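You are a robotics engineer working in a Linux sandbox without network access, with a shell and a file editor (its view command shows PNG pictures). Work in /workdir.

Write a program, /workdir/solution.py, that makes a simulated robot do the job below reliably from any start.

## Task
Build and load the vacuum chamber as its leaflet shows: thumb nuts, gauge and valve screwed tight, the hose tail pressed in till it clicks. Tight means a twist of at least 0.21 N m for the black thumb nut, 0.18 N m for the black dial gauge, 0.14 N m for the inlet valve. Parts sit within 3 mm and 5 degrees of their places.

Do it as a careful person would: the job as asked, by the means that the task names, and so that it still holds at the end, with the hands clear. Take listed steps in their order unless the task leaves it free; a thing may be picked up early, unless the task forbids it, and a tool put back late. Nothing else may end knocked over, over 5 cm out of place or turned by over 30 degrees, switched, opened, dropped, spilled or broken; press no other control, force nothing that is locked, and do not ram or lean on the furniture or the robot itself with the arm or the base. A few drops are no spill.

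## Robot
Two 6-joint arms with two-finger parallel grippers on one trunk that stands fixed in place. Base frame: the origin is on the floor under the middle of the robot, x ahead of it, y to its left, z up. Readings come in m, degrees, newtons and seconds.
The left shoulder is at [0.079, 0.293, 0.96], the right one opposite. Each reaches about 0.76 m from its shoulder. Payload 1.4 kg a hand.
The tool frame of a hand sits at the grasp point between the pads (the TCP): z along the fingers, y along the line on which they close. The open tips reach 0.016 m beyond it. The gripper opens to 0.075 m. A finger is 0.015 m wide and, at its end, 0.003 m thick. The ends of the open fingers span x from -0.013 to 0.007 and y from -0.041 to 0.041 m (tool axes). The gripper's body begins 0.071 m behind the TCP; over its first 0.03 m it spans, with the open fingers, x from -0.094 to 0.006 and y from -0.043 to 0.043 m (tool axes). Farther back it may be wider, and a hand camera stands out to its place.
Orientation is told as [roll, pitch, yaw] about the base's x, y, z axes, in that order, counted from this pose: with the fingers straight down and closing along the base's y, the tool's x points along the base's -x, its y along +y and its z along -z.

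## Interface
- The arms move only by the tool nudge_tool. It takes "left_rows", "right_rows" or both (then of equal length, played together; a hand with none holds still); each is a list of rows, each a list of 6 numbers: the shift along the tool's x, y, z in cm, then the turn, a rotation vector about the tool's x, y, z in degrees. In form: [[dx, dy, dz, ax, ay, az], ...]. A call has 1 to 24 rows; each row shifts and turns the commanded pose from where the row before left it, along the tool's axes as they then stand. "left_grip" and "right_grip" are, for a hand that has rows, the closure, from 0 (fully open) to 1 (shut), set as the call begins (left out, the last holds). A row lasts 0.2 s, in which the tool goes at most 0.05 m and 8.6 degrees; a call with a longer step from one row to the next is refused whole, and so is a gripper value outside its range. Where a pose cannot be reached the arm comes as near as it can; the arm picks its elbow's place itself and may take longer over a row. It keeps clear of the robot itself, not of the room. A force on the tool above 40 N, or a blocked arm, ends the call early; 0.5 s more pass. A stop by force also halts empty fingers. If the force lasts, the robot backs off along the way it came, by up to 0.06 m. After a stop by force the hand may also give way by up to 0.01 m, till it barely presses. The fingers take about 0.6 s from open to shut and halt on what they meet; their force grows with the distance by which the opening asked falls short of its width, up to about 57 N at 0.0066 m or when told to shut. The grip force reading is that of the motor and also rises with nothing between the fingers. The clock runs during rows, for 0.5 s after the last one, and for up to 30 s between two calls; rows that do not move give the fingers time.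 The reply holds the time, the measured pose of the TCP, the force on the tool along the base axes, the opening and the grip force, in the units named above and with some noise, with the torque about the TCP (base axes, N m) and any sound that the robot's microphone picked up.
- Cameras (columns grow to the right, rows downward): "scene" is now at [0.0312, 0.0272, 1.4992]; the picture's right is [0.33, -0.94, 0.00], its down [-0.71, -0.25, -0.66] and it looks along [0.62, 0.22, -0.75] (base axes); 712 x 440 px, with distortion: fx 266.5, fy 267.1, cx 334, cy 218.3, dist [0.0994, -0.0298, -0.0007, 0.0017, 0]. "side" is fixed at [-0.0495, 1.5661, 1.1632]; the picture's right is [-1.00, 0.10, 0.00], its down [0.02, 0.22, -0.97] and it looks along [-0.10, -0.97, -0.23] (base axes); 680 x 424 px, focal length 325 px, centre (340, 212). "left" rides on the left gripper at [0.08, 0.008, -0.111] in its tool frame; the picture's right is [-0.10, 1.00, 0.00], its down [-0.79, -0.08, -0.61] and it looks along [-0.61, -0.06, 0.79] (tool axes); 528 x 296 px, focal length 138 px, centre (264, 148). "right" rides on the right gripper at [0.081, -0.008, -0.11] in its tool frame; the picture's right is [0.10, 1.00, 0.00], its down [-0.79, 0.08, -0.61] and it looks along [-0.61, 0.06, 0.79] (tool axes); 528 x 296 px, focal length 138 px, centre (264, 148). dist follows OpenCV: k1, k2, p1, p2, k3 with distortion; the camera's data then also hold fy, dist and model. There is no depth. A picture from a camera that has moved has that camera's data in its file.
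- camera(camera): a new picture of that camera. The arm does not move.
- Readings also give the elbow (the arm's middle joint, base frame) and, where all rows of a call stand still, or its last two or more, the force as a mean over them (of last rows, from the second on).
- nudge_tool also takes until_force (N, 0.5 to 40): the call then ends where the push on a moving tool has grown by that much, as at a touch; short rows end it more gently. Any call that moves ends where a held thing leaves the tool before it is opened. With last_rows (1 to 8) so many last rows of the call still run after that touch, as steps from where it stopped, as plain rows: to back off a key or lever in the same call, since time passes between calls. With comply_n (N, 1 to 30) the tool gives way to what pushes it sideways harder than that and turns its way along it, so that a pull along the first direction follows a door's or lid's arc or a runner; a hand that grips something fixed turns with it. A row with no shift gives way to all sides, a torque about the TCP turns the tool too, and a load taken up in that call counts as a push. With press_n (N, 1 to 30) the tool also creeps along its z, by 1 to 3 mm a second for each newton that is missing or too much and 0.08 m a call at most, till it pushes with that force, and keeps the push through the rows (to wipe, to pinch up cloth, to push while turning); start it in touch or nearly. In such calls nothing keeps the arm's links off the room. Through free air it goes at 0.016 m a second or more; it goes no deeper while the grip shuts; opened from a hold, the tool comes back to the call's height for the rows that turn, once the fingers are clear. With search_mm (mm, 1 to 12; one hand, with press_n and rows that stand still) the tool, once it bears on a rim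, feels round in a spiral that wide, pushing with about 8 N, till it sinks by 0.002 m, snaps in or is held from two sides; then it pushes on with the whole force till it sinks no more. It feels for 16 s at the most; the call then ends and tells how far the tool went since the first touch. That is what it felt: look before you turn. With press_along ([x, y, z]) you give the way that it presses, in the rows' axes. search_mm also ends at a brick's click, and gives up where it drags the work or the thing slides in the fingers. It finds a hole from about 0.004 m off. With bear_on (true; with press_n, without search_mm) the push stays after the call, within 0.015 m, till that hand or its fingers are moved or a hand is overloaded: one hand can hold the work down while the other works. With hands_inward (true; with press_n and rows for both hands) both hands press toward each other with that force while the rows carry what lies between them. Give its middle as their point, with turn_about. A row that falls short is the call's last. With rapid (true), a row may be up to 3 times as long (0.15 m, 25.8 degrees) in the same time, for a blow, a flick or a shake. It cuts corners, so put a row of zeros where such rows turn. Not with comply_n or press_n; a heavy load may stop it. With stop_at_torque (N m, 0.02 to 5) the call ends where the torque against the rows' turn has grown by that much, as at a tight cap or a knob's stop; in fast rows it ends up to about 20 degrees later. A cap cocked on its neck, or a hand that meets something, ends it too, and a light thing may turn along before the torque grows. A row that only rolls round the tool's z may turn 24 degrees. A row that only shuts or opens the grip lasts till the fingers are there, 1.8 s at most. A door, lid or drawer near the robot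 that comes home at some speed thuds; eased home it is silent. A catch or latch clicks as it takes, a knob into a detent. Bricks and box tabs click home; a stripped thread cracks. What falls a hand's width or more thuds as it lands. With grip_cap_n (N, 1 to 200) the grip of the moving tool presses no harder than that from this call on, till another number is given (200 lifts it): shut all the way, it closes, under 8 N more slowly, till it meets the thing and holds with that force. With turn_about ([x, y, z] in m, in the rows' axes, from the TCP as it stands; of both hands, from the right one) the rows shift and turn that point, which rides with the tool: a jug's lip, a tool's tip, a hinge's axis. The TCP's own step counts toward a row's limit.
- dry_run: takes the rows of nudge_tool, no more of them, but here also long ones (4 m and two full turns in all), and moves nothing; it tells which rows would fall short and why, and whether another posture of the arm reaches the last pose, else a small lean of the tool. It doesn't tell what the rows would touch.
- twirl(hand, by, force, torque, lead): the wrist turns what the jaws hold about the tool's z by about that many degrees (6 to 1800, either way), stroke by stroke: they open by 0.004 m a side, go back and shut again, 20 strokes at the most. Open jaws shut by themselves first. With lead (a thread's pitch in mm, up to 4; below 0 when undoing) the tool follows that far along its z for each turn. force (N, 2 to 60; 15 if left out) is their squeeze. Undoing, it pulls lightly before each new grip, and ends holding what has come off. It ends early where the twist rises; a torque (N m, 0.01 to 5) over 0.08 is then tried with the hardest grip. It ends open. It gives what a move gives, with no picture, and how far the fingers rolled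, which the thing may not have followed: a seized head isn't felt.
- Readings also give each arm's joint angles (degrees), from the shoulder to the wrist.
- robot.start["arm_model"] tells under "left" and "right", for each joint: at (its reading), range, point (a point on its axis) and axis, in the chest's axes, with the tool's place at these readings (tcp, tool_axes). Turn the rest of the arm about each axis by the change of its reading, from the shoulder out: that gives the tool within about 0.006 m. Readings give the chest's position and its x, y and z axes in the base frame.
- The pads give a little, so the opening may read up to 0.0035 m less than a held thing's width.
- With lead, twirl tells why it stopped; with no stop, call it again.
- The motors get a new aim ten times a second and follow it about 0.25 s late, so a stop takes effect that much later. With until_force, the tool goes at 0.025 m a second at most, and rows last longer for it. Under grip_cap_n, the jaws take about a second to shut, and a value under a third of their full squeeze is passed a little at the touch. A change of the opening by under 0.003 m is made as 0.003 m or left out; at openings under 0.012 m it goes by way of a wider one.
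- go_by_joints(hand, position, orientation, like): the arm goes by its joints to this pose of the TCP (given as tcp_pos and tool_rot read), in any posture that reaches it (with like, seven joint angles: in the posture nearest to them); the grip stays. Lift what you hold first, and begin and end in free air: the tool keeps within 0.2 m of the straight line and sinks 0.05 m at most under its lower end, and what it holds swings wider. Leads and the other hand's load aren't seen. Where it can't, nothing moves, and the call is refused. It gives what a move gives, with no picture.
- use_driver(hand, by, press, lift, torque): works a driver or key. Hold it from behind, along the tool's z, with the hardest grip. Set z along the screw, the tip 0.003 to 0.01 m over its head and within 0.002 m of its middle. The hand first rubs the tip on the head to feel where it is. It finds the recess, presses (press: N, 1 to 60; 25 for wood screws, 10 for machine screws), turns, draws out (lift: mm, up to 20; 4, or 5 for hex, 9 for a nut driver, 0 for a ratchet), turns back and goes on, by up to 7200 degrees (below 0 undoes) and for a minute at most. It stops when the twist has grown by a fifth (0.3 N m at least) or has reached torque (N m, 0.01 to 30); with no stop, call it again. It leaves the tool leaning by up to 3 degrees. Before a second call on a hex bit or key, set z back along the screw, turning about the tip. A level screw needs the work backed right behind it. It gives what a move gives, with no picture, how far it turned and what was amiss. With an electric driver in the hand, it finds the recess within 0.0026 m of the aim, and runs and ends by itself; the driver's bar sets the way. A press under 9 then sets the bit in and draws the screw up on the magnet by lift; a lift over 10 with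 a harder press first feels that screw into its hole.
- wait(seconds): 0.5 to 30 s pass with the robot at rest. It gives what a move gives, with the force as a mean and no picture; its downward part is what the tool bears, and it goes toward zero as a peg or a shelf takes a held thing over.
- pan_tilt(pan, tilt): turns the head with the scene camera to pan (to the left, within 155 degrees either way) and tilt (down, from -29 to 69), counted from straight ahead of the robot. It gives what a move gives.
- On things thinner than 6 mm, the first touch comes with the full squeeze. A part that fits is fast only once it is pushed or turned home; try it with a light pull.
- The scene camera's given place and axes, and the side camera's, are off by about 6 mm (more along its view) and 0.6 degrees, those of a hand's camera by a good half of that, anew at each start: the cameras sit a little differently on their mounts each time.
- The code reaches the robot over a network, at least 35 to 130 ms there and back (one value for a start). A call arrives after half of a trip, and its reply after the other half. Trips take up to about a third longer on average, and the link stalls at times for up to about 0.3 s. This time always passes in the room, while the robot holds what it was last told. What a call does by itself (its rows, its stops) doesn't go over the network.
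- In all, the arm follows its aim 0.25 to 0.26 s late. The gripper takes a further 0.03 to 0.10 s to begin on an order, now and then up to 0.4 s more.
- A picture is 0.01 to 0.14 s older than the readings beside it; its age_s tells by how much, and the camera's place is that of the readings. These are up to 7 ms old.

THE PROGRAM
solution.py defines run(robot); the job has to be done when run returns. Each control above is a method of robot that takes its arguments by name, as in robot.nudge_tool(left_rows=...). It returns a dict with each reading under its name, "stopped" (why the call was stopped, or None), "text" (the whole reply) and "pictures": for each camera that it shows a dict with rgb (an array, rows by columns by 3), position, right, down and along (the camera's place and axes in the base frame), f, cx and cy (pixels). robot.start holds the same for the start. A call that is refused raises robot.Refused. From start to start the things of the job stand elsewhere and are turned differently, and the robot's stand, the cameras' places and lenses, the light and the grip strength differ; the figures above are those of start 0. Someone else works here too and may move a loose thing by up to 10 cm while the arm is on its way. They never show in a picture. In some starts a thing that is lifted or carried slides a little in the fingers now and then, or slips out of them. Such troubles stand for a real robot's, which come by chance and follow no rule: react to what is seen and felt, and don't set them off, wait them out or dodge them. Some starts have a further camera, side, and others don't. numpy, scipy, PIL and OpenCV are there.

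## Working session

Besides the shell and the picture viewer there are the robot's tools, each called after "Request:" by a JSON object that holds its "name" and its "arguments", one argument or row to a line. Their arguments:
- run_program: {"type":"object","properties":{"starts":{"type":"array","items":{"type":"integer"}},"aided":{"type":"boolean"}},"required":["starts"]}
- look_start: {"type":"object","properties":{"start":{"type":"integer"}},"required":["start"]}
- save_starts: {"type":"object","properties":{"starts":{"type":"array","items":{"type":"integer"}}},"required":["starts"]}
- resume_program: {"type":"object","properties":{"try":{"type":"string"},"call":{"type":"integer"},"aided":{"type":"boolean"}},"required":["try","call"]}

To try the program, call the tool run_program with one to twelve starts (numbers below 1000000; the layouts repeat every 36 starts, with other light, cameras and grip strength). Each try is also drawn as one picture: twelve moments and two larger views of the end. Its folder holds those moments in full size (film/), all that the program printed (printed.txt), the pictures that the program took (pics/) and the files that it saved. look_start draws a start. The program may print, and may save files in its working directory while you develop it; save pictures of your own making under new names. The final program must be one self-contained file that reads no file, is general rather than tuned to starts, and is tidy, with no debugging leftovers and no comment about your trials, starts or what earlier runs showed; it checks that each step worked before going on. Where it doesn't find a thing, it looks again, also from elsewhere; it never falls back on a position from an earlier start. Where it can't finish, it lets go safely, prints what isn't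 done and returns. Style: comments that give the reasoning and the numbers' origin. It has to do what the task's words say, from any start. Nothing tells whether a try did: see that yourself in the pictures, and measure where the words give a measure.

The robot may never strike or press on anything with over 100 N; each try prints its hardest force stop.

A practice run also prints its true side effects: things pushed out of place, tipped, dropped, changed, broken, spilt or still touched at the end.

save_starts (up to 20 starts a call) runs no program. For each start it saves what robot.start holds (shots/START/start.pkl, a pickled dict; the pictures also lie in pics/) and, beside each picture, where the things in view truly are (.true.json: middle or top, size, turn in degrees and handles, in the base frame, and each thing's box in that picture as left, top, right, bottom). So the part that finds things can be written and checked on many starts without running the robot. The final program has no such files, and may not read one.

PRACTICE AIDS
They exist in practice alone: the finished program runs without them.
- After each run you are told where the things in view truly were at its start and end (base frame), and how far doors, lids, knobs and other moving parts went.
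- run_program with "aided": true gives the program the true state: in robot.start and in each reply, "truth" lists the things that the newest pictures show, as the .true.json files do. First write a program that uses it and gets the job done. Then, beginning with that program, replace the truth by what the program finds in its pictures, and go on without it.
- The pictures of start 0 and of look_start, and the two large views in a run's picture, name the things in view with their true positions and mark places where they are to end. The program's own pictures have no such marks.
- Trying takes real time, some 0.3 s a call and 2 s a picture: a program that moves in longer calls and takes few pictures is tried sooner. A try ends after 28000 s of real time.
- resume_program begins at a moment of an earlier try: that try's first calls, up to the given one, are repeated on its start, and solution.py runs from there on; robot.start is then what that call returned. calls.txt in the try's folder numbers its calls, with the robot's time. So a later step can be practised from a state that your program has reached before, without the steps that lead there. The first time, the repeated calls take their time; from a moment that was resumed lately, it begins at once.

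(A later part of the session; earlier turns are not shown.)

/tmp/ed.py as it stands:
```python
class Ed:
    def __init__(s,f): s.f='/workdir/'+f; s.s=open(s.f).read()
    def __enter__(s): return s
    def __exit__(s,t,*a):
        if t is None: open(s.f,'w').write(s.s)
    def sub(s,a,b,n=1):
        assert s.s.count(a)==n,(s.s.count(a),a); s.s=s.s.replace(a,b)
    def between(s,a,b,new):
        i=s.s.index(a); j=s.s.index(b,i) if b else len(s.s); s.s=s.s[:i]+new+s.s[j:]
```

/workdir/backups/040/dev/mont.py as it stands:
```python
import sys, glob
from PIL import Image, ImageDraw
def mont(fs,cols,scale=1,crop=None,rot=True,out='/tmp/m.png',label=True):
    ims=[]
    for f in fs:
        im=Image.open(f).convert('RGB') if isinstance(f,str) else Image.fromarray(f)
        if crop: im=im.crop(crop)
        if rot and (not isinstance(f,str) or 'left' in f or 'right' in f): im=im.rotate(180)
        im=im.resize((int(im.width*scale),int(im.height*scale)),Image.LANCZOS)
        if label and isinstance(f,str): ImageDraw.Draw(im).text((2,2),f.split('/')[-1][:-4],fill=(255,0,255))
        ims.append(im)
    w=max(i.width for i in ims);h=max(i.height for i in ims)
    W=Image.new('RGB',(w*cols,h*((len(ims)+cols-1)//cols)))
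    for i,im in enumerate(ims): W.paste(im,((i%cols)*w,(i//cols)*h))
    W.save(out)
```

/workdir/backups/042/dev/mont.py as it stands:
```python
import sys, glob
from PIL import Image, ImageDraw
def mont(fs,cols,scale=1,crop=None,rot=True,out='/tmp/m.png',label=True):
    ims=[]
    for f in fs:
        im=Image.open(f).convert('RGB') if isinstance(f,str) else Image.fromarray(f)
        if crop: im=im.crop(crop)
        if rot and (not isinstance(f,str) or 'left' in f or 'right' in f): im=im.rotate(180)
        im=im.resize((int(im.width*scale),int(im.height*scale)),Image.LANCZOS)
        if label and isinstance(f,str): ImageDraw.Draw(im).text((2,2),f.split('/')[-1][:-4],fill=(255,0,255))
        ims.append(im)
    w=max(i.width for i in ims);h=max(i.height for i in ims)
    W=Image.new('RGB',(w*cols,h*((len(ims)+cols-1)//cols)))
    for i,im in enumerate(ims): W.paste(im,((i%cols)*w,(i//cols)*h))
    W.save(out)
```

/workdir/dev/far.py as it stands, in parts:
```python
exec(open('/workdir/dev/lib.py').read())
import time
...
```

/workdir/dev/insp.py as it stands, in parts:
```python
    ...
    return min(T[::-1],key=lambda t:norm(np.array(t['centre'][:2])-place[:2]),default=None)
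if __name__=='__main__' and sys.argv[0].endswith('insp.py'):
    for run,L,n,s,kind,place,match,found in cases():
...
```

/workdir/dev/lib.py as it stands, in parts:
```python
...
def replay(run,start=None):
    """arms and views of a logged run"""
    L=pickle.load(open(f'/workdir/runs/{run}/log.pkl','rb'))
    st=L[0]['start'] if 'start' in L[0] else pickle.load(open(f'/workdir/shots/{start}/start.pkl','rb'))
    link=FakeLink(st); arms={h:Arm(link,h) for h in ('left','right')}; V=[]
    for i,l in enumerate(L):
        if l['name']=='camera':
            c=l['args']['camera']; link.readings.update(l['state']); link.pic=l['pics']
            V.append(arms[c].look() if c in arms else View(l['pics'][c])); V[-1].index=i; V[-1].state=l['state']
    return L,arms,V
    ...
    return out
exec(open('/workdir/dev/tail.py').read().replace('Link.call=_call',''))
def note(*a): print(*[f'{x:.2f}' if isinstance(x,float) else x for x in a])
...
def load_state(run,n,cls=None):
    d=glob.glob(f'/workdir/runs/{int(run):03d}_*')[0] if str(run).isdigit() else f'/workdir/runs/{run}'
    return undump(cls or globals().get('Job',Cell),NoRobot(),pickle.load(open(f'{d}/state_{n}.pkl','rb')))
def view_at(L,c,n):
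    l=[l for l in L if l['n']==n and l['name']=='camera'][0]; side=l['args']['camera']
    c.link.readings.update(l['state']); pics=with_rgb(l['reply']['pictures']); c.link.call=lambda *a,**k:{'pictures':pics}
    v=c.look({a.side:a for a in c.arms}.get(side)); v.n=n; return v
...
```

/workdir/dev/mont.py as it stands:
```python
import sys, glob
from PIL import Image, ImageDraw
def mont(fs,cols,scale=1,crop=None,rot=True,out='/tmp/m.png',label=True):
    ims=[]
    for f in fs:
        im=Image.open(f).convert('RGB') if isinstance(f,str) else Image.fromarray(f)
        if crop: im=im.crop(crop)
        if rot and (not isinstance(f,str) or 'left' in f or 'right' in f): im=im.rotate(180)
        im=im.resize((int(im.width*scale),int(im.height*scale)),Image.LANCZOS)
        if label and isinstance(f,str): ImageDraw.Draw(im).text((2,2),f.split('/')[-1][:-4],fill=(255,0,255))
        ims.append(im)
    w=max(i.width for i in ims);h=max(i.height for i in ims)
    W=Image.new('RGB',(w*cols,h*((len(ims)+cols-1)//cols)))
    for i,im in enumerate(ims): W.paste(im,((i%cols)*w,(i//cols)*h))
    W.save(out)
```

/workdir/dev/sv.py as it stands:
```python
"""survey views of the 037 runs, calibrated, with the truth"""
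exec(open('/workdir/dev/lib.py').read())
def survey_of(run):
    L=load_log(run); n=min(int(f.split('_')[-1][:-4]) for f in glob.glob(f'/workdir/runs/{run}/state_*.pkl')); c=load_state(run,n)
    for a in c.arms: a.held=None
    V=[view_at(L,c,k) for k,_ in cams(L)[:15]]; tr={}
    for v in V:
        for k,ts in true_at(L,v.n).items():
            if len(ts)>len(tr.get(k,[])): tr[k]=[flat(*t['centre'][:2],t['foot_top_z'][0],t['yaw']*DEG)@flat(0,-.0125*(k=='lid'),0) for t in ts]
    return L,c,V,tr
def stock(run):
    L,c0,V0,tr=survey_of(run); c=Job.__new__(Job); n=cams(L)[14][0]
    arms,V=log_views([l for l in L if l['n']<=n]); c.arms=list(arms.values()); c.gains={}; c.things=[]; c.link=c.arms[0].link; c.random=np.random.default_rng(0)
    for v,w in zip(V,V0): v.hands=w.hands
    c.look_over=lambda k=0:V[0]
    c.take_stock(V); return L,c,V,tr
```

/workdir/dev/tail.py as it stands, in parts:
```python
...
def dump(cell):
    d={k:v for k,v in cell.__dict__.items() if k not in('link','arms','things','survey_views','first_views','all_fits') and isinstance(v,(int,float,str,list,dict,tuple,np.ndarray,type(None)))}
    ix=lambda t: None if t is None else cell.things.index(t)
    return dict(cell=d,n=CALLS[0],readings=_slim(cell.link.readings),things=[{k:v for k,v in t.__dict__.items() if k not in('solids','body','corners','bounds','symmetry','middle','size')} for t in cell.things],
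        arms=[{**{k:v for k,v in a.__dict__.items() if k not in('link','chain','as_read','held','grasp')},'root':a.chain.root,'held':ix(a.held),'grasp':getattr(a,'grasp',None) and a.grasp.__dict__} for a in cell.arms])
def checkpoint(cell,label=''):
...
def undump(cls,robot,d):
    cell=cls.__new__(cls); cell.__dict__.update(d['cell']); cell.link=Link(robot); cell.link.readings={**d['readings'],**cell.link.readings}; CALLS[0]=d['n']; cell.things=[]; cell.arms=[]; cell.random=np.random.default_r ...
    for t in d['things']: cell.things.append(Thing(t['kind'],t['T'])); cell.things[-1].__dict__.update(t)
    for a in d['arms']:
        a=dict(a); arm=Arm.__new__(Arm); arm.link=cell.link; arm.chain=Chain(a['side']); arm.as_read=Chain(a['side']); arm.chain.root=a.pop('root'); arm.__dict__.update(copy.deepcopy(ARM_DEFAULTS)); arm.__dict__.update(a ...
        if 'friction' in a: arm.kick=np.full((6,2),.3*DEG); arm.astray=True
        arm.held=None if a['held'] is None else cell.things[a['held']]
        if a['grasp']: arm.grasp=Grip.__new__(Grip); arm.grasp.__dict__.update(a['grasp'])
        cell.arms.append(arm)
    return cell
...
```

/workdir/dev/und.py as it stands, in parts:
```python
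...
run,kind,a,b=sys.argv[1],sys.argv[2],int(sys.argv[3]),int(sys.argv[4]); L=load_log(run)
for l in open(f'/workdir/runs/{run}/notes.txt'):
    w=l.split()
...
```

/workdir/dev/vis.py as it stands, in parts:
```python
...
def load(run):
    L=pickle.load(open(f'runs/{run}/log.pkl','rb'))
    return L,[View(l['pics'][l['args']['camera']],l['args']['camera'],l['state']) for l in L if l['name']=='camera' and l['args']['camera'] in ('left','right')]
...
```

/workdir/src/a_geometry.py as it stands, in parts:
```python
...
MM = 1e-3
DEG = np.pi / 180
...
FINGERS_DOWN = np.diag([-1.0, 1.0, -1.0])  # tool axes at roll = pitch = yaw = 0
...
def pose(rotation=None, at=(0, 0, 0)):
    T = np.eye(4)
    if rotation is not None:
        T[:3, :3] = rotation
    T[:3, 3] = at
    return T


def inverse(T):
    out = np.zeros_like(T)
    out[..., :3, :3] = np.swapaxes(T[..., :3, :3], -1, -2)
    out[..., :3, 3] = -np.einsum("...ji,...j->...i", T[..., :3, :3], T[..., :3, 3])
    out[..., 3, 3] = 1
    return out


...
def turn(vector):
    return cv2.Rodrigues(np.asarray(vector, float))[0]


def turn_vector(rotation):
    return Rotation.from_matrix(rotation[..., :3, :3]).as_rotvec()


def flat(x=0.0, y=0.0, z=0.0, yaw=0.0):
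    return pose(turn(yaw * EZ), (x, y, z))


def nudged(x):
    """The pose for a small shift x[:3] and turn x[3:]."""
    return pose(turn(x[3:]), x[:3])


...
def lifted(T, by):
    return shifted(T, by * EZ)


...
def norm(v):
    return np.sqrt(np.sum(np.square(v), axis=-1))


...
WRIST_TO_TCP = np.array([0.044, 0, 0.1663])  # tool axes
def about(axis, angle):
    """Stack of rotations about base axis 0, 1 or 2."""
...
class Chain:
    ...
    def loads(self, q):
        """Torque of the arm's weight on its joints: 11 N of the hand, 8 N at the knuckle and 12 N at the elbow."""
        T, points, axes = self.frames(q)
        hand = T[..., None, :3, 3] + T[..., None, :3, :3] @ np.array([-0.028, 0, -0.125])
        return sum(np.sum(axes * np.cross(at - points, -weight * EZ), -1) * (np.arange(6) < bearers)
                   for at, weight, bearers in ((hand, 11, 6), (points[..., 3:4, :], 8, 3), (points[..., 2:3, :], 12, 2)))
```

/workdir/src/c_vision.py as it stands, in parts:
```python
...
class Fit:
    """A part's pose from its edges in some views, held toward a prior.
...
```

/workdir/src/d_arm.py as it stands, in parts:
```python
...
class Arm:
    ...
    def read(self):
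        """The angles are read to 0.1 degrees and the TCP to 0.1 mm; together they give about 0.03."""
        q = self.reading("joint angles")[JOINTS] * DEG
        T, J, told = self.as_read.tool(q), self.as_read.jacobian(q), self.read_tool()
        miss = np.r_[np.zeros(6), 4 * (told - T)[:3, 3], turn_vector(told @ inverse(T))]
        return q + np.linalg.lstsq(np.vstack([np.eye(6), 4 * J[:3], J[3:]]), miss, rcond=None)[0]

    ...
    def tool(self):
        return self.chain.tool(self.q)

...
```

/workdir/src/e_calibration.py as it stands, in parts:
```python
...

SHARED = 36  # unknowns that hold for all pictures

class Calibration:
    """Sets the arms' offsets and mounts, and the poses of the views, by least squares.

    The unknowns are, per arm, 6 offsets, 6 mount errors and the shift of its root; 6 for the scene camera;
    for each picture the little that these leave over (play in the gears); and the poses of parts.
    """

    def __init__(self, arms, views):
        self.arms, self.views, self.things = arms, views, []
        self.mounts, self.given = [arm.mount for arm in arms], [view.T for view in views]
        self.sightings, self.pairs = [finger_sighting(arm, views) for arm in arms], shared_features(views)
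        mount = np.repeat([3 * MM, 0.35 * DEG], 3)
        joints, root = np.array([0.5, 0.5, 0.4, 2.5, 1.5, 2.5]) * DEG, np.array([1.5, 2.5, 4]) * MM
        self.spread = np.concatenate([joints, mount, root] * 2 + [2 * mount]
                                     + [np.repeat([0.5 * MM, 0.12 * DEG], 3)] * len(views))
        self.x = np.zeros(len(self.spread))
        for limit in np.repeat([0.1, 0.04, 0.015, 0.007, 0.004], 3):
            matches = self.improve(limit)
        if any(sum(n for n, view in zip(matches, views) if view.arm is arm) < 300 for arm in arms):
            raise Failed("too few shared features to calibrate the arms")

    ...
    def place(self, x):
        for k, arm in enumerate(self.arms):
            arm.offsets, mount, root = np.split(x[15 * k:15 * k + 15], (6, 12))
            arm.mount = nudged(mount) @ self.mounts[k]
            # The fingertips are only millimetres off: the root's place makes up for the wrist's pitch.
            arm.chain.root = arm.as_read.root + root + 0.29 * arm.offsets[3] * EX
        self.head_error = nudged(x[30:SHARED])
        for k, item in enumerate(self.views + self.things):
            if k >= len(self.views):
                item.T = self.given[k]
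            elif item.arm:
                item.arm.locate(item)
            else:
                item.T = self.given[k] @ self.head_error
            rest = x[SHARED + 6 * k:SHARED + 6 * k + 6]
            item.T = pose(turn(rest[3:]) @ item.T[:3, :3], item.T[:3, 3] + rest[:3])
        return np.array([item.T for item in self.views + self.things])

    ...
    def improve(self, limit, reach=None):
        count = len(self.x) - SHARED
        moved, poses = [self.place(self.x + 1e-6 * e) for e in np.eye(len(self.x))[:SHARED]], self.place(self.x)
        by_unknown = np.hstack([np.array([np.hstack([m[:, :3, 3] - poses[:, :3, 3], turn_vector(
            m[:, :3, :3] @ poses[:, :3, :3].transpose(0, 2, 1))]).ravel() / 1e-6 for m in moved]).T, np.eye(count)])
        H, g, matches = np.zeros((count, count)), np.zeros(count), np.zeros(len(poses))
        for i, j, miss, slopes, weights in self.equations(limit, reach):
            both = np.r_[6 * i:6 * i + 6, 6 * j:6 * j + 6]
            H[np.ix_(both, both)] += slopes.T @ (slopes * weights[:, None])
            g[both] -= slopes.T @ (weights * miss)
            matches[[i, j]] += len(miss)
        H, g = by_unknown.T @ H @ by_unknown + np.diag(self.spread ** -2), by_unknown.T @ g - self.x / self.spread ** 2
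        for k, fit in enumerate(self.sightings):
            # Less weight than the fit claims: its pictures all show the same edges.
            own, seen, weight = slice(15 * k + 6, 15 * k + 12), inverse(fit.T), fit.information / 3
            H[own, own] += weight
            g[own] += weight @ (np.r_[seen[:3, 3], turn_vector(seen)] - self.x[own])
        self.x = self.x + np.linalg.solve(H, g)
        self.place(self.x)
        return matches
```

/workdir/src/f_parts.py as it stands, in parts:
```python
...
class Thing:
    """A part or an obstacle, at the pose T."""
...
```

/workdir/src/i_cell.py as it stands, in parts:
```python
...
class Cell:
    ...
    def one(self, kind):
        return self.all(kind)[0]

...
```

```bash
cd /workdir && sed -n 1,175p src/d_arm.py
```

```text
# ---------------------------------------------------------------------------
# One arm: its true pose, and moves that allow for its soft, sticky joints.
# A joint is a spring with dry friction: it trails its aim by a fixed angle while
# it slides and stands still inside that band. So the rows are worked out in joint
# space, with the aim led by that angle, and end with the aim in the band's middle.
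# ---------------------------------------------------------------------------

# These figures are fitted to aims and readings of moves through free air.
TRAIL = np.array([0.59, 0.66, 0.48, 1.04, 1.02, 0.77]) * DEG  # aim minus reading, sliding without load
TRAIL_GROWTH = np.array([0, 0.124, 0.109, 0.24, 0, 0]) * DEG  # per N m of load
SAG = np.array([0, 0.031, 0.042, 0.1, 0, 0]) * DEG  # per N m of the arm's own weight
DRAG = np.array([0.2, 0.2, 0.2, 1.0, 1.0, 1.0])  # viscous lag, in rows
STIFFNESS = np.array([80.0, 80, 80, 10, 10, 10])  # N m / rad
FLEX = np.array([0, 0, 0, 0.35, 0.6, 0.6]) * DEG  # bend past the encoder, per N m
WEIGHTS = {"tube": 2.07, "lid": 2.9, "sinker": 1.35, "gauge": 0.85, "valve": 1.1, "red gasket": 0.35}  # N
FULL_OPENING = 75 * MM
ROW_SHIFT, ROW_TURN, CALL_ROWS = 0.049, 8.4 * DEG, 24  # just inside the limits of nudge_tool
ROW_UNITS = np.repeat([0.01, DEG], 3)


class Link:
    """The robot's calls, keeping the newest readings and the sounds heard."""

    def __init__(self, robot):
        self.robot, self.readings, self.sounds = robot, dict(robot.start), ""

    def call(self, name, **arguments):
        try:
            reply = getattr(self.robot, name)(**arguments)
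        except self.robot.Refused as refusal:
            raise Failed(f"{name} was refused: {refusal}") from None
        self.readings.update(reply)
        self.sounds += str(reply.get("heard") or "")
        return reply

    def heard(self, *words):
        """Whether there was such a sound since this was last asked."""
        sounds, self.sounds = self.sounds, ""
        return any(word in sounds for word in words)


class Arm:
    def __init__(self, link, side):
        self.link, self.side, self.chain, self.as_read = link, side, Chain(side), Chain(side)
        self.offsets = np.zeros(6)  # true minus read joint angles; see Calibration
        self.aim, self.astray = self.read(), True  # the joint angles aimed at; whether that is only a guess
        self.mount = inverse(self.chain.tool(self.aim)) @ View(link.readings["pictures"][side]).T
        self.left_over = np.eye(4)  # from the pose that the rows add up to, to that of the aim
        self.trail, self.slides = TRAIL.copy(), np.zeros(6)  # as this arm has it; from how many slides that is known
        self.kick = np.full((6, 2), 0.3 * DEG)  # how far past its band a pulse just frees a joint, each way
        self.closure, self.held, self.grasp = 0.0, None, None
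        self.corrections = {}  # by kind of anchor: the last one that its camera needed
        self.in_hand = self.as_taken = np.eye(4)  # the held part in the tool's axes: now, and when gripped

    def reading(self, name):
        return np.array(self.link.readings[f"{self.side}_{name}"])

    def read_tool(self):
        axes = Rotation.from_euler("xyz", self.reading("tool_rot"), degrees=True).as_matrix() @ FINGERS_DOWN
        return pose(axes, self.reading("tcp_pos"))

    def read(self):
        """The angles are read to 0.1 degrees and the TCP to 0.1 mm; together they give about 0.03."""
        q = self.reading("joint angles")[JOINTS] * DEG
        T, J, told = self.as_read.tool(q), self.as_read.jacobian(q), self.read_tool()
        miss = np.r_[np.zeros(6), 4 * (told - T)[:3, 3], turn_vector(told @ inverse(T))]
        return q + np.linalg.lstsq(np.vstack([np.eye(6), 4 * J[:3], J[3:]]), miss, rcond=None)[0]

    def error(self, q):
        return self.offsets + FLEX * self.chain.loads(q)

    @property
    def q(self):
        read = self.read()
        return read + self.error(read)

    @property
    def tool(self):
        return self.chain.tool(self.q)

    @property
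    def opening(self):
        return float(self.reading("opening"))

    @property
    def frame(self):
        return self.in_hand if self.held else np.eye(4)

    @property
    def part(self):
        return self.tool @ self.frame

    @property
    def holds(self):
        return self.held is not None and self.opening > max(1 * MM, self.grasp.width - 5 * MM)

    @property
    def at_ease(self):
        return np.abs(self.aim - self.neutral(self.read())).max() < 0.8 * DEG

    def room(self, q):
        """The least angle between true joint angles and the ends of their ranges; -1 if unreachable."""
        read = q - self.offsets
        room = np.minimum(read - LOWEST, HIGHEST - read)
        room[..., 2] -= 20 * DEG  # the elbow is straight at 14 degrees, and of no use near there
        return np.nan_to_num(room.min(-1), nan=-1.0)

    def send(self, aims, **options):
        """Play joint aims as rows, split where a step is too long."""
        aims = np.clip(np.vstack([self.aim, aims]), LOWEST + 0.2 * DEG, HIGHEST - 0.2 * DEG)
        aims[0], aims[:, 2] = self.aim, np.maximum(aims[:, 2], 17 * DEG)
        while True:
            poses = self.chain.tool(aims)
            steps = inverse(poses[:-1]) @ poses[1:]
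            counts = np.maximum(norm(steps[:, :3, 3]) / ROW_SHIFT, norm(turn_vector(steps)) / ROW_TURN)
            counts = np.ceil(counts / (3 if options.get("rapid") else 1))
            if counts.max() <= 1:
                break
            aims = np.vstack([aims[0]] + [np.linspace(a, b, max(int(n), 1) + 1)[1:]
                                          for a, b, n in zip(aims, aims[1:], counts)])
        rows = [self.row(step) for step in steps]
        for first in range(0, len(rows), CALL_ROWS):
            reply = self.link.call("nudge_tool", **{f"{self.side}_rows": rows[first:first + CALL_ROWS],
                                                    f"{self.side}_grip": self.closure}, **options)
            if reply["stopped"] or "out of reach" in reply["text"]:
                self.aim, self.astray = self.read(), True
                raise Failed(f"the {self.side} arm was stopped: {reply['stopped'] or 'out of reach'}")
        self.aim = aims[-1]

    def row(self, step):
        """The robot takes a row to two decimals; what that leaves over goes into the next one that moves."""
        if np.allclose(step, np.eye(4)):
            return [0.0] * 6
        step = self.left_over @ step
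        row = np.round(np.r_[step[:3, 3], turn_vector(step)] / ROW_UNITS, 2)
        self.left_over = inverse(nudged(row * ROW_UNITS)) @ step
        return row.tolist()

    def realign(self):
        """After a stop the robot aims at where the arm then stood, which is not read. An absolute move sets it anew."""
        if self.astray:
            self.aim, self.astray = self.read(), False
            self.left_over = inverse(self.read_tool()) @ self.as_read.tool(self.aim)
            self.link.call("go_by_joints", hand=self.side, position=self.reading("tcp_pos").tolist(),
                           orientation=self.reading("tool_rot").tolist(), like=self.reading("joint angles").tolist())

    def band(self, read):
        """Middle and half width of the band of aims in which each joint stands still at these readings."""
        own, load = self.chain.loads(read), np.zeros(6)
        if self.held:
            middle = apply(self.in_hand, self.held.corners.mean(0))
            load = -self.chain.jacobian(read, middle)[2] * WEIGHTS.get(self.held.kind, 0)
        return read - SAG * own - load / STIFFNESS, self.trail + TRAIL_GROWTH * np.abs(own + load)

    def neutral(self, read):
        return self.band(read)[0]

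    def follow(self, path, push=None, at=(0, 0, 0), hold=2, wait=False, learn=True, **options):
        """Run along true joint angles, one a row.

        `push` is a wrench (tool on work, at a point of the tool) to build up on the way and keep,
        or several, spread evenly over the rows. With `wait`, the fingers get to their opening first.
        """
        start = self.read()
        path = np.vstack([start, path - self.error(np.asarray(path))])
        still = np.abs(path - start).max(0) < 0.1 * DEG
        path[:, still] = start[still]
        steps = np.diff(path, axis=0)
        speed = np.vstack([0 * start, (steps[:-1] + steps[1:]) / 2, 0 * start])
        way = np.zeros_like(path)
        for k in range(len(steps)):
            moving = np.clip(steps[k] / (0.03 * DEG), -1, 1)
            way[k + 1] = np.where(np.abs(moving) < 1, np.clip(way[k] + moving, -1, 1), moving)
```

```bash
cd /workdir && cat > dev/anch.py <<'EOF'
exec(open('/workdir/dev/lib.py').read())
import re
def anchors(run):
    L=pickle.load(open(f'/workdir/runs/{run}/log.pkl','rb')); st={}; S={}
    for l in L: st={**st,**l['reply']}; S[l['n']]=st
    ns=sorted(int(f.split('_')[-1][:-4]) for f in glob.glob(f'/workdir/runs/{run}/state_*.pkl')); c=load_state(run,ns[len(ns)//2]); out=[]; n0=0
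    lines=open(f'/workdir/runs/{run}/notes.txt').read().split('\n')
    n0=max(int(l.split()[0]) for l in lines if ' BASE ' in l)
    for l in lines:
        if ' anchor ' not in l: continue
        w=l.replace('[',' ').replace(']',' ').split(); n=int(w[0]); v=np.array(w[3:],float)
        if n<n0 or v[6]<.6: continue
        a=c.arms[w[2]=='right']; c.link.readings.update(S[n]); p=a.tool[:3,3]
        o=min((c.one(k).T[:3,3] for k in('base','tray')),key=lambda o:norm(o[:2]-p[:2]))
        if norm(o[:2]-p[:2])>(.09 if o is not None and np.allclose(o,c.one('base').T[:3,3]) else .16) or (not np.allclose(o,c.one('base').T[:3,3]) and p[2]>.86): continue
        e=v[:3]+np.cross(v[3:6]*DEG,(p-o)*1000); out.append(np.r_[w[2]=='right',a.q/DEG,(p-a.chain.root),e,v[3:6],n,a.chain.loads(a.q)[1]])
    return c,np.array(out)
if __name__=='__main__':
  for d in sorted(glob.glob('/workdir/runs/04[02]_*')):
    run=d.split('/')[-1]; c,A=anchors(run)
    for s in (0,1):
        B=A[A[:,0]==s]
        for name,m in (('near',abs(B[:,1])<22),('far',abs(B[:,1])>=22)):
            if m.sum()>3: print(run,'LR'[s],'J1',round(B[m,1].mean()),'r',round(norm(B[m,7:9]).mean(),2),'e',B[m,10:13].mean(0).round(1),'rot',B[m,13:16].mean(0).round(2),m.sum())
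EOF
python dev/anch.py
```

```text
040_start13 L J1 15 r 0.47 e [-0.  -1.1  0.6] rot [-0.11  0.19  0.03] 18
040_start13 L J1 23 r 0.46 e [-0.3 -1.6  1. ] rot [-0.05 -0.02 -0.1 ] 4
040_start13 R J1 11 r 0.44 e [ 0.2 -1.2  0.4] rot [ 0.13 -0.13  0.15] 6
040_start13 R J1 38 r 0.59 e [ 1.  -0.3  4.5] rot [ 0.51  0.16 -0.28] 13
040_start14 L J1 20 r 0.41 e [ 0.8  0.9 -0.1] rot [-0.39  0.42  0.13] 7
040_start14 L J1 33 r 0.41 e [0.6 0.5 0.8] rot [-0.45  0.43  0.16] 49
040_start14 R J1 9 r 0.35 e [ 0.3 -1.9 -0.3] rot [0.1  0.25 0.12] 6
040_start14 R J1 50 r 0.53 e [ 2.  -0.4  2.6] rot [ 0.3   0.24 -0.11] 31
040_start16 L J1 32 r 0.43 e [ 1.4 -1.9  0.8] rot [-0.15  0.25  0.29] 26
040_start16 R J1 1 r 0.33 e [-0.2 -0.8 -0.1] rot [0.07 0.12 0.  ] 16
040_start16 R J1 46 r 0.48 e [ 1.8 -1.1  2.7] rot [ 0.52  0.19 -0.15] 40
040_start18 L J1 44 r 0.48 e [ 0.4 -2.   0.6] rot [-0.13  0.33 -0.09] 48
040_start18 R J1 -9 r 0.26 e [-1.1 -0.9 -0.8] rot [ 0.22 -0.03 -0.35] 8
040_start18 R J1 40 r 0.46 e [ 1.5 -1.   0.9] rot [ 0.49  0.29 -0.27] 30
040_start22 L J1 20 r 0.4 e [ 1.3 -0.1  0.7] rot [-0.29  0.5  -0.13] 9
040_start22 L J1 34 r 0.42 e [ 1.2 -1.   2.5] rot [-0.18  0.42 -0.07] 33
040_start22 R J1 12 r 0.4 e [ 1.9  0.5 -0.5] rot [0.04 0.01 0.3 ] 10
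040_start22 R J1 45 r 0.53 e [0.8 0.5 3.5] rot [ 0.58  0.42 -0.18] 45
040_start3 L J1 18 r 0.45 e [ 0.9 -0.6  0.6] rot [-0.15  0.24  0.02] 26
040_start3 L J1 31 r 0.46 e [ 0.4 -1.4  1.4] rot [-0.15  0.24  0.03] 11
040_start3 R J1 -1 r 0.45 e [-0.1 -1.   0.9] rot [-0.01 -0.03  0.35] 17
040_start3 R J1 41 r 0.55 e [-0.5 -0.7  1.6] rot [ 0.4   0.32 -0.23] 46
042_start36 L J1 32 r 0.43 e [ 1.1 -0.1  0.6] rot [-0.07  0.3   0.18] 58
042_start36 R J1 12 r 0.39 e [ 2.3 -0.2 -0.4] rot [ 0.03  0.28 -0.03] 16
042_start36 R J1 44 r 0.49 e [2.9 0.7 2.9] rot [ 0.7   0.57 -0.07] 46
042_start37 L J1 35 r 0.37 e [1.5 0.7 1.9] rot [-0.51  0.72 -0.02] 40
042_start37 R J1 8 r 0.3 e [-0.1 -0.7  1. ] rot [-0.19 -0.21  0.1 ] 6
042_start37 R J1 54 r 0.47 e [1.9 0.8 1.3] rot [ 0.16  0.47 -0.24] 34
042_start38 L J1 19 r 0.46 e [ 1.5 -0.7  1.3] rot [-0.18  0.27  0.21] 19
042_start38 L J1 31 r 0.45 e [ 1.  -0.9  2.2] rot [0.02 0.36 0.02] 37
042_start38 R J1 12 r 0.46 e [ 0.2 -0.   1.4] rot [0.04 0.43 0.11] 18
042_start38 R J1 49 r 0.54 e [ 0.9 -1.5  4.9] rot [ 0.72  0.4  -0.06] 80
042_start40 L J1 8 r 0.33 e [ 0.5 -0.6 -0.8] rot [-0.03  0.23 -0.62] 11
042_start40 L J1 32 r 0.42 e [ 0.2 -0.8  0.3] rot [-0.12  0.25 -0.02] 64
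042_start40 R J1 6 r 0.34 e [-0.1 -1.9 -0.2] rot [0.07 0.08 0.05] 11
042_start40 R J1 46 r 0.49 e [2.1 0.  1.9] rot [ 0.47  0.33 -0.34] 53
042_start43 L J1 31 r 0.45 e [5.4 7.3 2.5] rot [-0.28  0.36  1.71] 44
042_start43 R J1 1 r 0.45 e [-0.1 -0.6  1.1] rot [0.   0.08 0.24] 6
042_start43 R J1 44 r 0.56 e [7.8 9.7 3. ] rot [0.15 0.57 0.4 ] 84
042_start49 L J1 19 r 0.46 e [ 1.  -1.6  0.1] rot [-0.1   0.22  0.26] 39
042_start49 L J1 34 r 0.5 e [ 0.3 -1.4  1.2] rot [-0.03  0.02  0.18] 30
042_start49 R J1 12 r 0.44 e [-0.7  0.   0.5] rot [0.12 0.13 0.1 ] 10
042_start49 R J1 42 r 0.57 e [ 1.2 -0.6  2.3] rot [ 0.45  0.32 -0.02] 29
042_start57 L J1 39 r 0.48 e [ 1.  -0.9  1. ] rot [-0.2   0.11 -0.39] 43
042_start57 R J1 3 r 0.35 e [ 1.  -0.7 -0.2] rot [-0.    0.15  0.2 ] 20
042_start57 R J1 39 r 0.46 e [ 1.3 -1.1  1.4] rot [ 0.34  0.21 -0.68] 85
042_start59 L J1 21 r 0.43 e [0.8 0.3 0.7] rot [ 0.02  0.38 -0.02] 4
042_start59 L J1 32 r 0.43 e [0.9 0.2 0.8] rot [-0.2   0.26  0.05] 58
042_start59 R J1 12 r 0.44 e [-0.5 -0.1  0.1] rot [-0.02  0.14 -0.  ] 16
042_start59 R J1 45 r 0.52 e [0.6 1.4 1.8] rot [ 0.42  0.46 -0.12] 42
```

```bash
cd /workdir && sed -n '/^JOINTS/,$p' src/a_geometry.py; sed -n '/def locate/,$p' src/d_arm.py | head -30; grep -n "chain.root\|\.root" src/*.py | wc -l
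```

```text
JOINTS = [0, 1, 3, 4, 5, 6]  # the third of the seven angles read is a dummy
SQUARE = np.array([0, 0, 90, 90, 90, 0]) * DEG
LOWEST = np.array([-148, -88, 2, -88, 2, -118]) * DEG
HIGHEST = np.array([173, 118, 175, 88, 178, 118]) * DEG
SHOULDER = np.array([0.020, 0, 0])
UPPER_ARM = np.array([0, 0, 0.264])
FOREARM = np.array([0.245, 0, 0.060])
WRIST_DROP = np.array([0, 0, -0.074])
WRIST_TO_TCP = np.array([0.044, 0, 0.1663])  # tool axes


def about(axis, angle):
    """Stack of rotations about base axis 0, 1 or 2."""
    R = np.zeros(np.shape(angle) + (3, 3))
    i, j = (axis + 1) % 3, (axis + 2) % 3
    R[..., axis, axis] = 1
    R[..., i, i] = R[..., j, j] = np.cos(angle)
    R[..., j, i] = np.sin(angle)
    R[..., i, j] = -R[..., j, i]
    return R


class Chain:
    def __init__(self, side):
        self.sign = 1 if side == "left" else -1
        self.root = np.array([0.06, 0.3 * self.sign, 0.96])

    def frames(self, q):
        """Tool pose, and a point on each joint's axis with its direction."""
        d, s = np.moveaxis(np.asarray(q) - SQUARE, -1, 0), self.sign
        r1 = about(2, -s * d[0])
        r2, r3, r4 = (r1 @ about(1, d[1:k].sum(0)) for k in (2, 3, 4))
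        r5 = r4 @ about(0, s * d[4])
        tool = r5 @ about(2, s * d[5]) @ FINGERS_DOWN
        shoulder = self.root + r1 @ SHOULDER
        elbow = shoulder + r2 @ UPPER_ARM
        knuckle = elbow + r3 @ FOREARM
        wrist = knuckle + r4 @ WRIST_DROP
        T = np.zeros(d.shape[1:] + (4, 4))
        T[..., :3, :3], T[..., :3, 3], T[..., 3, 3] = tool, wrist + tool @ WRIST_TO_TCP, 1
        points = np.stack([self.root + 0 * wrist, shoulder, elbow, knuckle, wrist, wrist], -2)
        axes = np.stack([-s * r1[..., 2], r1[..., 1], r1[..., 1], r1[..., 1],
                         s * r4[..., 0], s * r5[..., 2]], -2)
        return T, points, axes

    def tool(self, q):
        return self.frames(q)[0]

    def jacobian(self, q, point=(0, 0, 0)):
        """Shift of a point (tool axes) and turn of the tool, per joint angle."""
        T, points, axes = self.frames(q)
        return np.vstack([np.cross(axes, apply(T, point) - points).T, axes.T])

    def solve(self, T):
        """Elbow-up joint angles for tool poses; NaN where the arm is too short."""
        s = self.sign
        wrist = T[..., :3, 3] - T[..., :3, :3] @ WRIST_TO_TCP - self.root
        heading = np.arctan2(wrist[..., 1], wrist[..., 0])
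        M = about(2, -heading) @ T[..., :3, :3] @ FINGERS_DOWN
        pitch = np.arctan2(M[..., 0, 2], M[..., 2, 2])
        out = norm(wrist[..., :2]) - SHOULDER[0] - WRIST_DROP[2] * np.sin(pitch)
        up = wrist[..., 2] - WRIST_DROP[2] * np.cos(pitch)
        a, b, c = UPPER_ARM[2], norm(FOREARM), np.hypot(out, up)
        with np.errstate(invalid="ignore"):
            q2 = np.arctan2(out, up) - np.arccos((a * a + c * c - b * b) / (2 * a * c))
            q3 = np.arccos((c * c - a * a - b * b) / (2 * a * b)) - np.arctan2(FOREARM[0], FOREARM[2])
        return SQUARE + np.stack([-s * heading, q2, q3, pitch - q2 - q3,
                                  -s * np.arcsin(np.clip(M[..., 1, 2], -1, 1)),
                                  s * np.arctan2(M[..., 1, 0], M[..., 1, 1])], -1)

    def loads(self, q):
        """Torque of the arm's weight on its joints: 11 N of the hand, 8 N at the knuckle and 12 N at the elbow."""
        T, points, axes = self.frames(q)
        hand = T[..., None, :3, 3] + T[..., None, :3, :3] @ np.array([-0.028, 0, -0.125])
        return sum(np.sum(axes * np.cross(at - points, -weight * EZ), -1) * (np.arange(6) < bearers)
                   for at, weight, bearers in ((hand, 11, 6), (points[..., 3:4, :], 8, 3), (points[..., 2:3, :], 12, 2)))
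    def locate(self, view):
        view.tool = self.chain.tool(view.read + self.error(view.read))
        view.T = view.tool @ self.mount


# The finger in the tool's axes (mm), measured with both hands' cameras: at each z the
# x of its back edge and its thickness. Its front face is at x = 6, its pad is flat.
FINGER = np.array([(14.5, -9.8, 1.9), (8, -15.8, 3.1), (0, -21.6, 4.6), (-10, -28.1, 6.2),
                   (-25, -37.2, 12.4), (-45, -50.9, 20.8), (-71, -94, 24)])
FINGER_FRONT, FINGER_END = 6.0, 15.4
PAD_THICKNESS = 0.9  # the fingers look that much farther out than the opening reads
DARK = (-1, 0, 0)


def finger_outline(opening):
    wires, pad = [], opening / MM / 2 + PAD_THICKNESS
    for side in (1, -1):
        if pad > 10:
            wires.append(Wire([(x, side * pad, z) for z, x, _ in FINGER[:6]], (0, side, 0), DARK))
        wires.append(Wire([(FINGER_FRONT, side * (pad + t), z) for z, _, t in FINGER[:6]], (0, -side, 0), DARK))
        wires.append(Wire([(FINGER_FRONT, side * (pad + y), FINGER_END) for y in (0.3, 1.5)], -EZ, DARK))
    return wires


def hand_hulls(opening):
    """Convex pieces of the hand that stand in its own camera's picture."""
    pad = opening / MM / 2 + PAD_THICKNESS
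    hulls = [list(itertools.product((-94, 8), (-46, 46), (-71, -100))),
             list(itertools.product((-80, 20), (-36, 36), (-85, -135)))]
    for side, first in itertools.product((1, -1), range(len(FINGER) - 1)):
11
```

```bash
cd /workdir && cat > /tmp/e.py <<'EOF'
exec(open('dev/ed.py').read())
with Ed('src/a_geometry.py') as e:
    e.sub('''        self.root = np.array([0.06, 0.3 * self.sign, 0.96])
''','''        self.root, self.tilt = np.array([0.06, 0.3 * self.sign, 0.96]), np.eye(3)
''')
    e.sub('r1 = about(2, -s * d[0])','r1 = self.tilt @ about(2, -s * d[0])')
    e.sub('wrist = T[..., :3, 3] - T[..., :3, :3] @ WRIST_TO_TCP - self.root','wrist = (T[..., :3, 3] - T[..., :3, :3] @ WRIST_TO_TCP - self.root) @ self.tilt')
    e.sub('M = about(2, -heading) @ T[..., :3, :3] @ FINGERS_DOWN','M = about(2, -heading) @ self.tilt.T @ T[..., :3, :3] @ FINGERS_DOWN')
with Ed('src/e_calibration.py') as e:
    e.sub('SHARED = 36  # unknowns that hold for all pictures','PER_ARM, SHARED = 17, 40  # unknowns that hold for all pictures')
    e.sub('6 mount errors and the shift of its root; 6 for the scene camera;\n    for each','6 mount errors and the shift and tilt of its root; 6 for the scene\n    camera; for each')
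    e.sub('np.concatenate([joints, mount, root] * 2','np.concatenate([joints, mount, root, TILT] * 2')
    e.sub('PER_ARM, SHARED =','TILT = np.array([0.5, 1.5]) * DEG\nPER_ARM, SHARED =')
    e.sub('arm.offsets, mount, root = np.split(x[15 * k:15 * k + 15], (6, 12))\n            arm.mount = nudged(mount) @ self.mounts[k]','arm.offsets, mount, root, tilt = np.split(x[PER_ARM * k:PER_ARM * (k + 1)], (6, 12, 15))\n            arm.mount, arm.chain.tilt = nudged(mount) @ self.mounts[k], turn((*tilt, 0))')
    e.sub('slice(15 * k + 6, 15 * k + 12)','slice(PER_ARM * k + 6, PER_ARM * k + 12)')
with Ed('dev/tail.py') as e:
    e.sub("'root':a.chain.root,","'root':a.chain.root,'tilt':a.chain.tilt,")
    e.sub("arm.chain.root=a.pop('root');","arm.chain.root=a.pop('root'); arm.chain.tilt=a.pop('tilt',np.eye(3));")
EOF
python /tmp/e.py; cat > dev/anch2.py <<'EOF'
__name__='x'
exec(open('/workdir/dev/anch.py').read()); exec(open('/workdir/dev/sv.py').read().replace("exec(open('/workdir/dev/lib.py').read())",""))
def note(*a): pass
np.set_printoptions(precision=2)
for a in sys.argv[1:]:
    if '=' in a: exec(a)
for run in [a for a in sys.argv[1:] if '=' not in a]:
    c0,A=anchors(run); L,c,V,tr=stock(run); S={l['n']:l['state'] for l in L}; N=[]
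    for r in A:
        s=int(r[0]); c0.link.readings.update(S[r[16]]); c.link.readings.update(S[r[16]])
        old=c0.arms[s].tool@c0.arms[s].mount; new=c.arms[s].tool@c.arms[s].mount; p=c0.arms[s].tool[:3,3]
        E=new@inverse(old)@pose(turn(r[13:16]*DEG),p+r[10:13]*MM); N.append(np.r_[(E[:3,3]-p)*1000,turn_vector(E)/DEG])
    N=np.array(N)
    for s,a in enumerate(c.arms):
        print(run,a.side,'tilt',turn_vector(pose(a.chain.tilt))[:2]/DEG,'off',a.offsets/DEG,'root',(a.chain.root-a.as_read.root)*1000)
        for m in (abs(A[:,1])<22,abs(A[:,1])>=22):
            m=m&(A[:,0]==s)
            if m.sum()>3: print('    J1',round(A[m,1].mean()),A[m,10:16].mean(0),'->',N[m].mean(0))
    if run=='042_start37':
        t=Thing('nut',flat(.239,-.202,.74))
        for n in (947,961):
            v=view_at(L,c,n); f=max((Fit([v],t.solids,lifted(t.T,z*MM),(8,8,8,.4,.4,.1)) for z in(0,5,10)),key=lambda f:f.match); print((f.T-t.T)[:3,3]*1000,f.match)
EOF
(python dev/anch2.py 042_start37 042_start38 > /tmp/o1 2>&1 & python dev/anch2.py 042_start36 042_start49 > /tmp/o2 2>&1; wait; cat /tmp/o1 /tmp/o2)
```

```text
Traceback (most recent call last):
  File "/workdir/dev/anch2.py", line 8, in <module>
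    c0,A=anchors(run); L,c,V,tr=stock(run); S={l['n']:l['state'] for l in L}; N=[]
                                ~~~~~^^^^^
  File "<string>", line 16, in stock
  File "/workdir/src/i_cell.py", line 215, in take_stock
    calibration = Calibration(self.arms, views)
  File "/workdir/src/e_calibration.py", line 89, in __init__
    matches = self.improve(limit)
  File "/workdir/src/e_calibration.py", line 140, in improve
    moved, poses = [self.place(self.x + 1e-6 * e) for e in np.eye(len(self.x))[:SHARED]], self.place(self.x)
                    ~~~~~~~~~~^^^^^^^^^^^^^^^^^^^
  File "/workdir/src/e_calibration.py", line 110, in place
    self.head_error = nudged(x[30:SHARED])
                      ~~~~~~^^^^^^^^^^^^^^
  File "/workdir/src/a_geometry.py", line 59, in nudged
    return pose(turn(x[3:]), x[:3])
                ~~~~^^^^^^^
  File "/workdir/src/a_geometry.py", line 46, in turn
    return cv2.Rodrigues(np.asarray(vector, float))[0]
           ~~~~~~~~~~~~~^^^^^^^^^^^^^^^^^^^^^^^^^^^
cv2.error: OpenCV(4.12.0) /io/opencv/modules/calib3d/src/calibration_base.cpp:131: error: (-2:Unspecified error) in function 'void cv::Rodrigues(cv::InputArray, cv::OutputArray, cv::OutputArray)'
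> Input matrix must be 1x3 or 3x1 for a rotation vector, or 3x3 for a rotation matrix:
>     '((srcSz == Size(3, 1) || srcSz == Size(1, 3)) && srccn == 1) || (srcSz == Size(1, 1) && srccn == 3) || (srcSz == Size(3, 3) && srccn == 1)'
> where
>     'srcSz' is [1 x 7]

Traceback (most recent call last):
  File "/workdir/dev/anch2.py", line 8, in <module>
    c0,A=anchors(run); L,c,V,tr=stock(run); S={l['n']:l['state'] for l in L}; N=[]
                                ~~~~~^^^^^
  File "<string>", line 16, in stock
  File "/workdir/src/i_cell.py", line 215, in take_stock
    calibration = Calibration(self.arms, views)
  File "/workdir/src/e_calibration.py", line 89, in __init__
    matches = self.improve(limit)
  File "/workdir/src/e_calibration.py", line 140, in improve
    moved, poses = [self.place(self.x + 1e-6 * e) for e in np.eye(len(self.x))[:SHARED]], self.place(self.x)
                    ~~~~~~~~~~^^^^^^^^^^^^^^^^^^^
  File "/workdir/src/e_calibration.py", line 110, in place
    self.head_error = nudged(x[30:SHARED])
                      ~~~~~~^^^^^^^^^^^^^^
  File "/workdir/src/a_geometry.py", line 59, in nudged
    return pose(turn(x[3:]), x[:3])
                ~~~~^^^^^^^
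  File "/workdir/src/a_geometry.py", line 46, in turn
    return cv2.Rodrigues(np.asarray(vector, float))[0]
           ~~~~~~~~~~~~~^^^^^^^^^^^^^^^^^^^^^^^^^^^
cv2.error: OpenCV(4.12.0) /io/opencv/modules/calib3d/src/calibration_base.cpp:131: error: (-2:Unspecified error) in function 'void cv::Rodrigues(cv::InputArray, cv::OutputArray, cv::OutputArray)'
> Input matrix must be 1x3 or 3x1 for a rotation vector, or 3x3 for a rotation matrix:
>     '((srcSz == Size(3, 1) || srcSz == Size(1, 3)) && srccn == 1) || (srcSz == Size(1, 1) && srccn == 3) || (srcSz == Size(3, 3) && srccn == 1)'
> where
>     'srcSz' is [1 x 7]
```

```bash
cd /workdir && sed -i 's/nudged(x\[30:SHARED\])/nudged(x[2 * PER_ARM:SHARED])/' src/e_calibration.py; (python dev/anch2.py 042_start37 042_start38 > /tmp/o1 2>&1 & python dev/anch2.py 042_start36 042_start49 > /tmp/o2 2>&1; wait; tail -n 20 /tmp/o1 /tmp/o2)
```

```text
==> /tmp/o1 <==
042_start37 left tilt [ 0.1  -1.38] off [-0.4   1.19  0.01  0.12 -0.62 -1.86] root [ 0.59 -0.36  0.1 ]
    J1 35 [ 1.51  0.71  1.94 -0.51  0.72 -0.02] -> [ 1.96  0.62 -0.24 -0.08 -0.01  0.09]
042_start37 right tilt [-0.06 -0.25] off [-0.1   0.25  0.12  2.8   0.34  1.22] root [13.99  0.52  0.06]
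    J1 8 [-0.12 -0.67  0.95 -0.19 -0.21  0.1 ] -> [ 0.65 -0.39  0.68 -0.19 -0.67  0.13]
    J1 54 [ 1.95  0.81  1.33  0.16  0.47 -0.24] -> [ 2.47  1.12  1.27  0.31  0.14 -0.22]
[ 1.8  -0.24  2.97] 0.8634654938077132
[2.69 0.18 3.27] 0.9014198698747699
042_start38 left tilt [-0.04 -0.64] off [-0.06  0.4  -0.12 -0.8  -0.13  2.51] root [-3.86  0.48  0.72]
    J1 19 [ 1.51 -0.67  1.29 -0.18  0.27  0.21] -> [ 1.15 -0.9   1.04 -0.19 -0.21  0.2 ]
    J1 31 [ 1.01 -0.9   2.24  0.02  0.36  0.02] -> [ 0.92 -1.07  1.52  0.04 -0.14  0.01]
042_start38 right tilt [-0.02 -1.14] off [ 0.32  1.11  0.09  0.06  1.07 -0.35] root [-0.22 -0.79  2.21]
    J1 12 [ 0.21 -0.01  1.37  0.04  0.43  0.11] -> [ 0.66  0.06  1.3  -0.04 -0.13  0.06]
    J1 49 [ 0.87 -1.46  4.89  0.72  0.4  -0.06] -> [ 0.07 -1.12  2.64  0.4  -0.29 -0.09]

==> /tmp/o2 <==
042_start36 left tilt [-0.21 -0.53] off [ 0.33  0.49 -0.1  -2.99  2.38  2.05] root [-15.46   0.55   2.48]
    J1 32 [ 1.08 -0.14  0.6  -0.07  0.3   0.18] -> [ 1.04 -0.11  0.54 -0.12 -0.12  0.15]
042_start36 right tilt [-0.04 -1.14] off [-0.14  0.78  0.04  1.72 -0.95  0.4 ] root [ 9.06 -0.72 -1.9 ]
    J1 12 [ 2.27 -0.25 -0.37  0.03  0.28 -0.03] -> [ 2.82 -0.31  0.11 -0.08 -0.13 -0.06]
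    J1 44 [ 2.91  0.66  2.87  0.7   0.57 -0.07] -> [ 2.02  0.79  1.35  0.18 -0.04 -0.12]
042_start49 left tilt [ 0.03 -0.26] off [-0.34  0.3  -0.25 -3.35 -1.3   1.51] root [-16.93   3.08   3.45]
    J1 19 [ 1.03 -1.63  0.13 -0.1   0.22  0.26] -> [ 1.11 -1.72 -0.06 -0.09  0.    0.28]
    J1 34 [ 0.27 -1.36  1.16 -0.03  0.02  0.18] -> [ 0.39 -1.45  0.73 -0.01 -0.2   0.19]
042_start49 right tilt [-0.08 -0.67] off [-0.26  0.76 -0.   -0.7  -1.32 -0.76] root [-3.79 -2.46  1.9 ]
    J1 12 [-0.74  0.01  0.5   0.12  0.13  0.1 ] -> [-0.38 -0.1   0.54  0.04 -0.15  0.07]
    J1 42 [ 1.2  -0.56  2.3   0.45  0.32 -0.02] -> [ 0.94 -0.45  0.98  0.16 -0.   -0.05]
```

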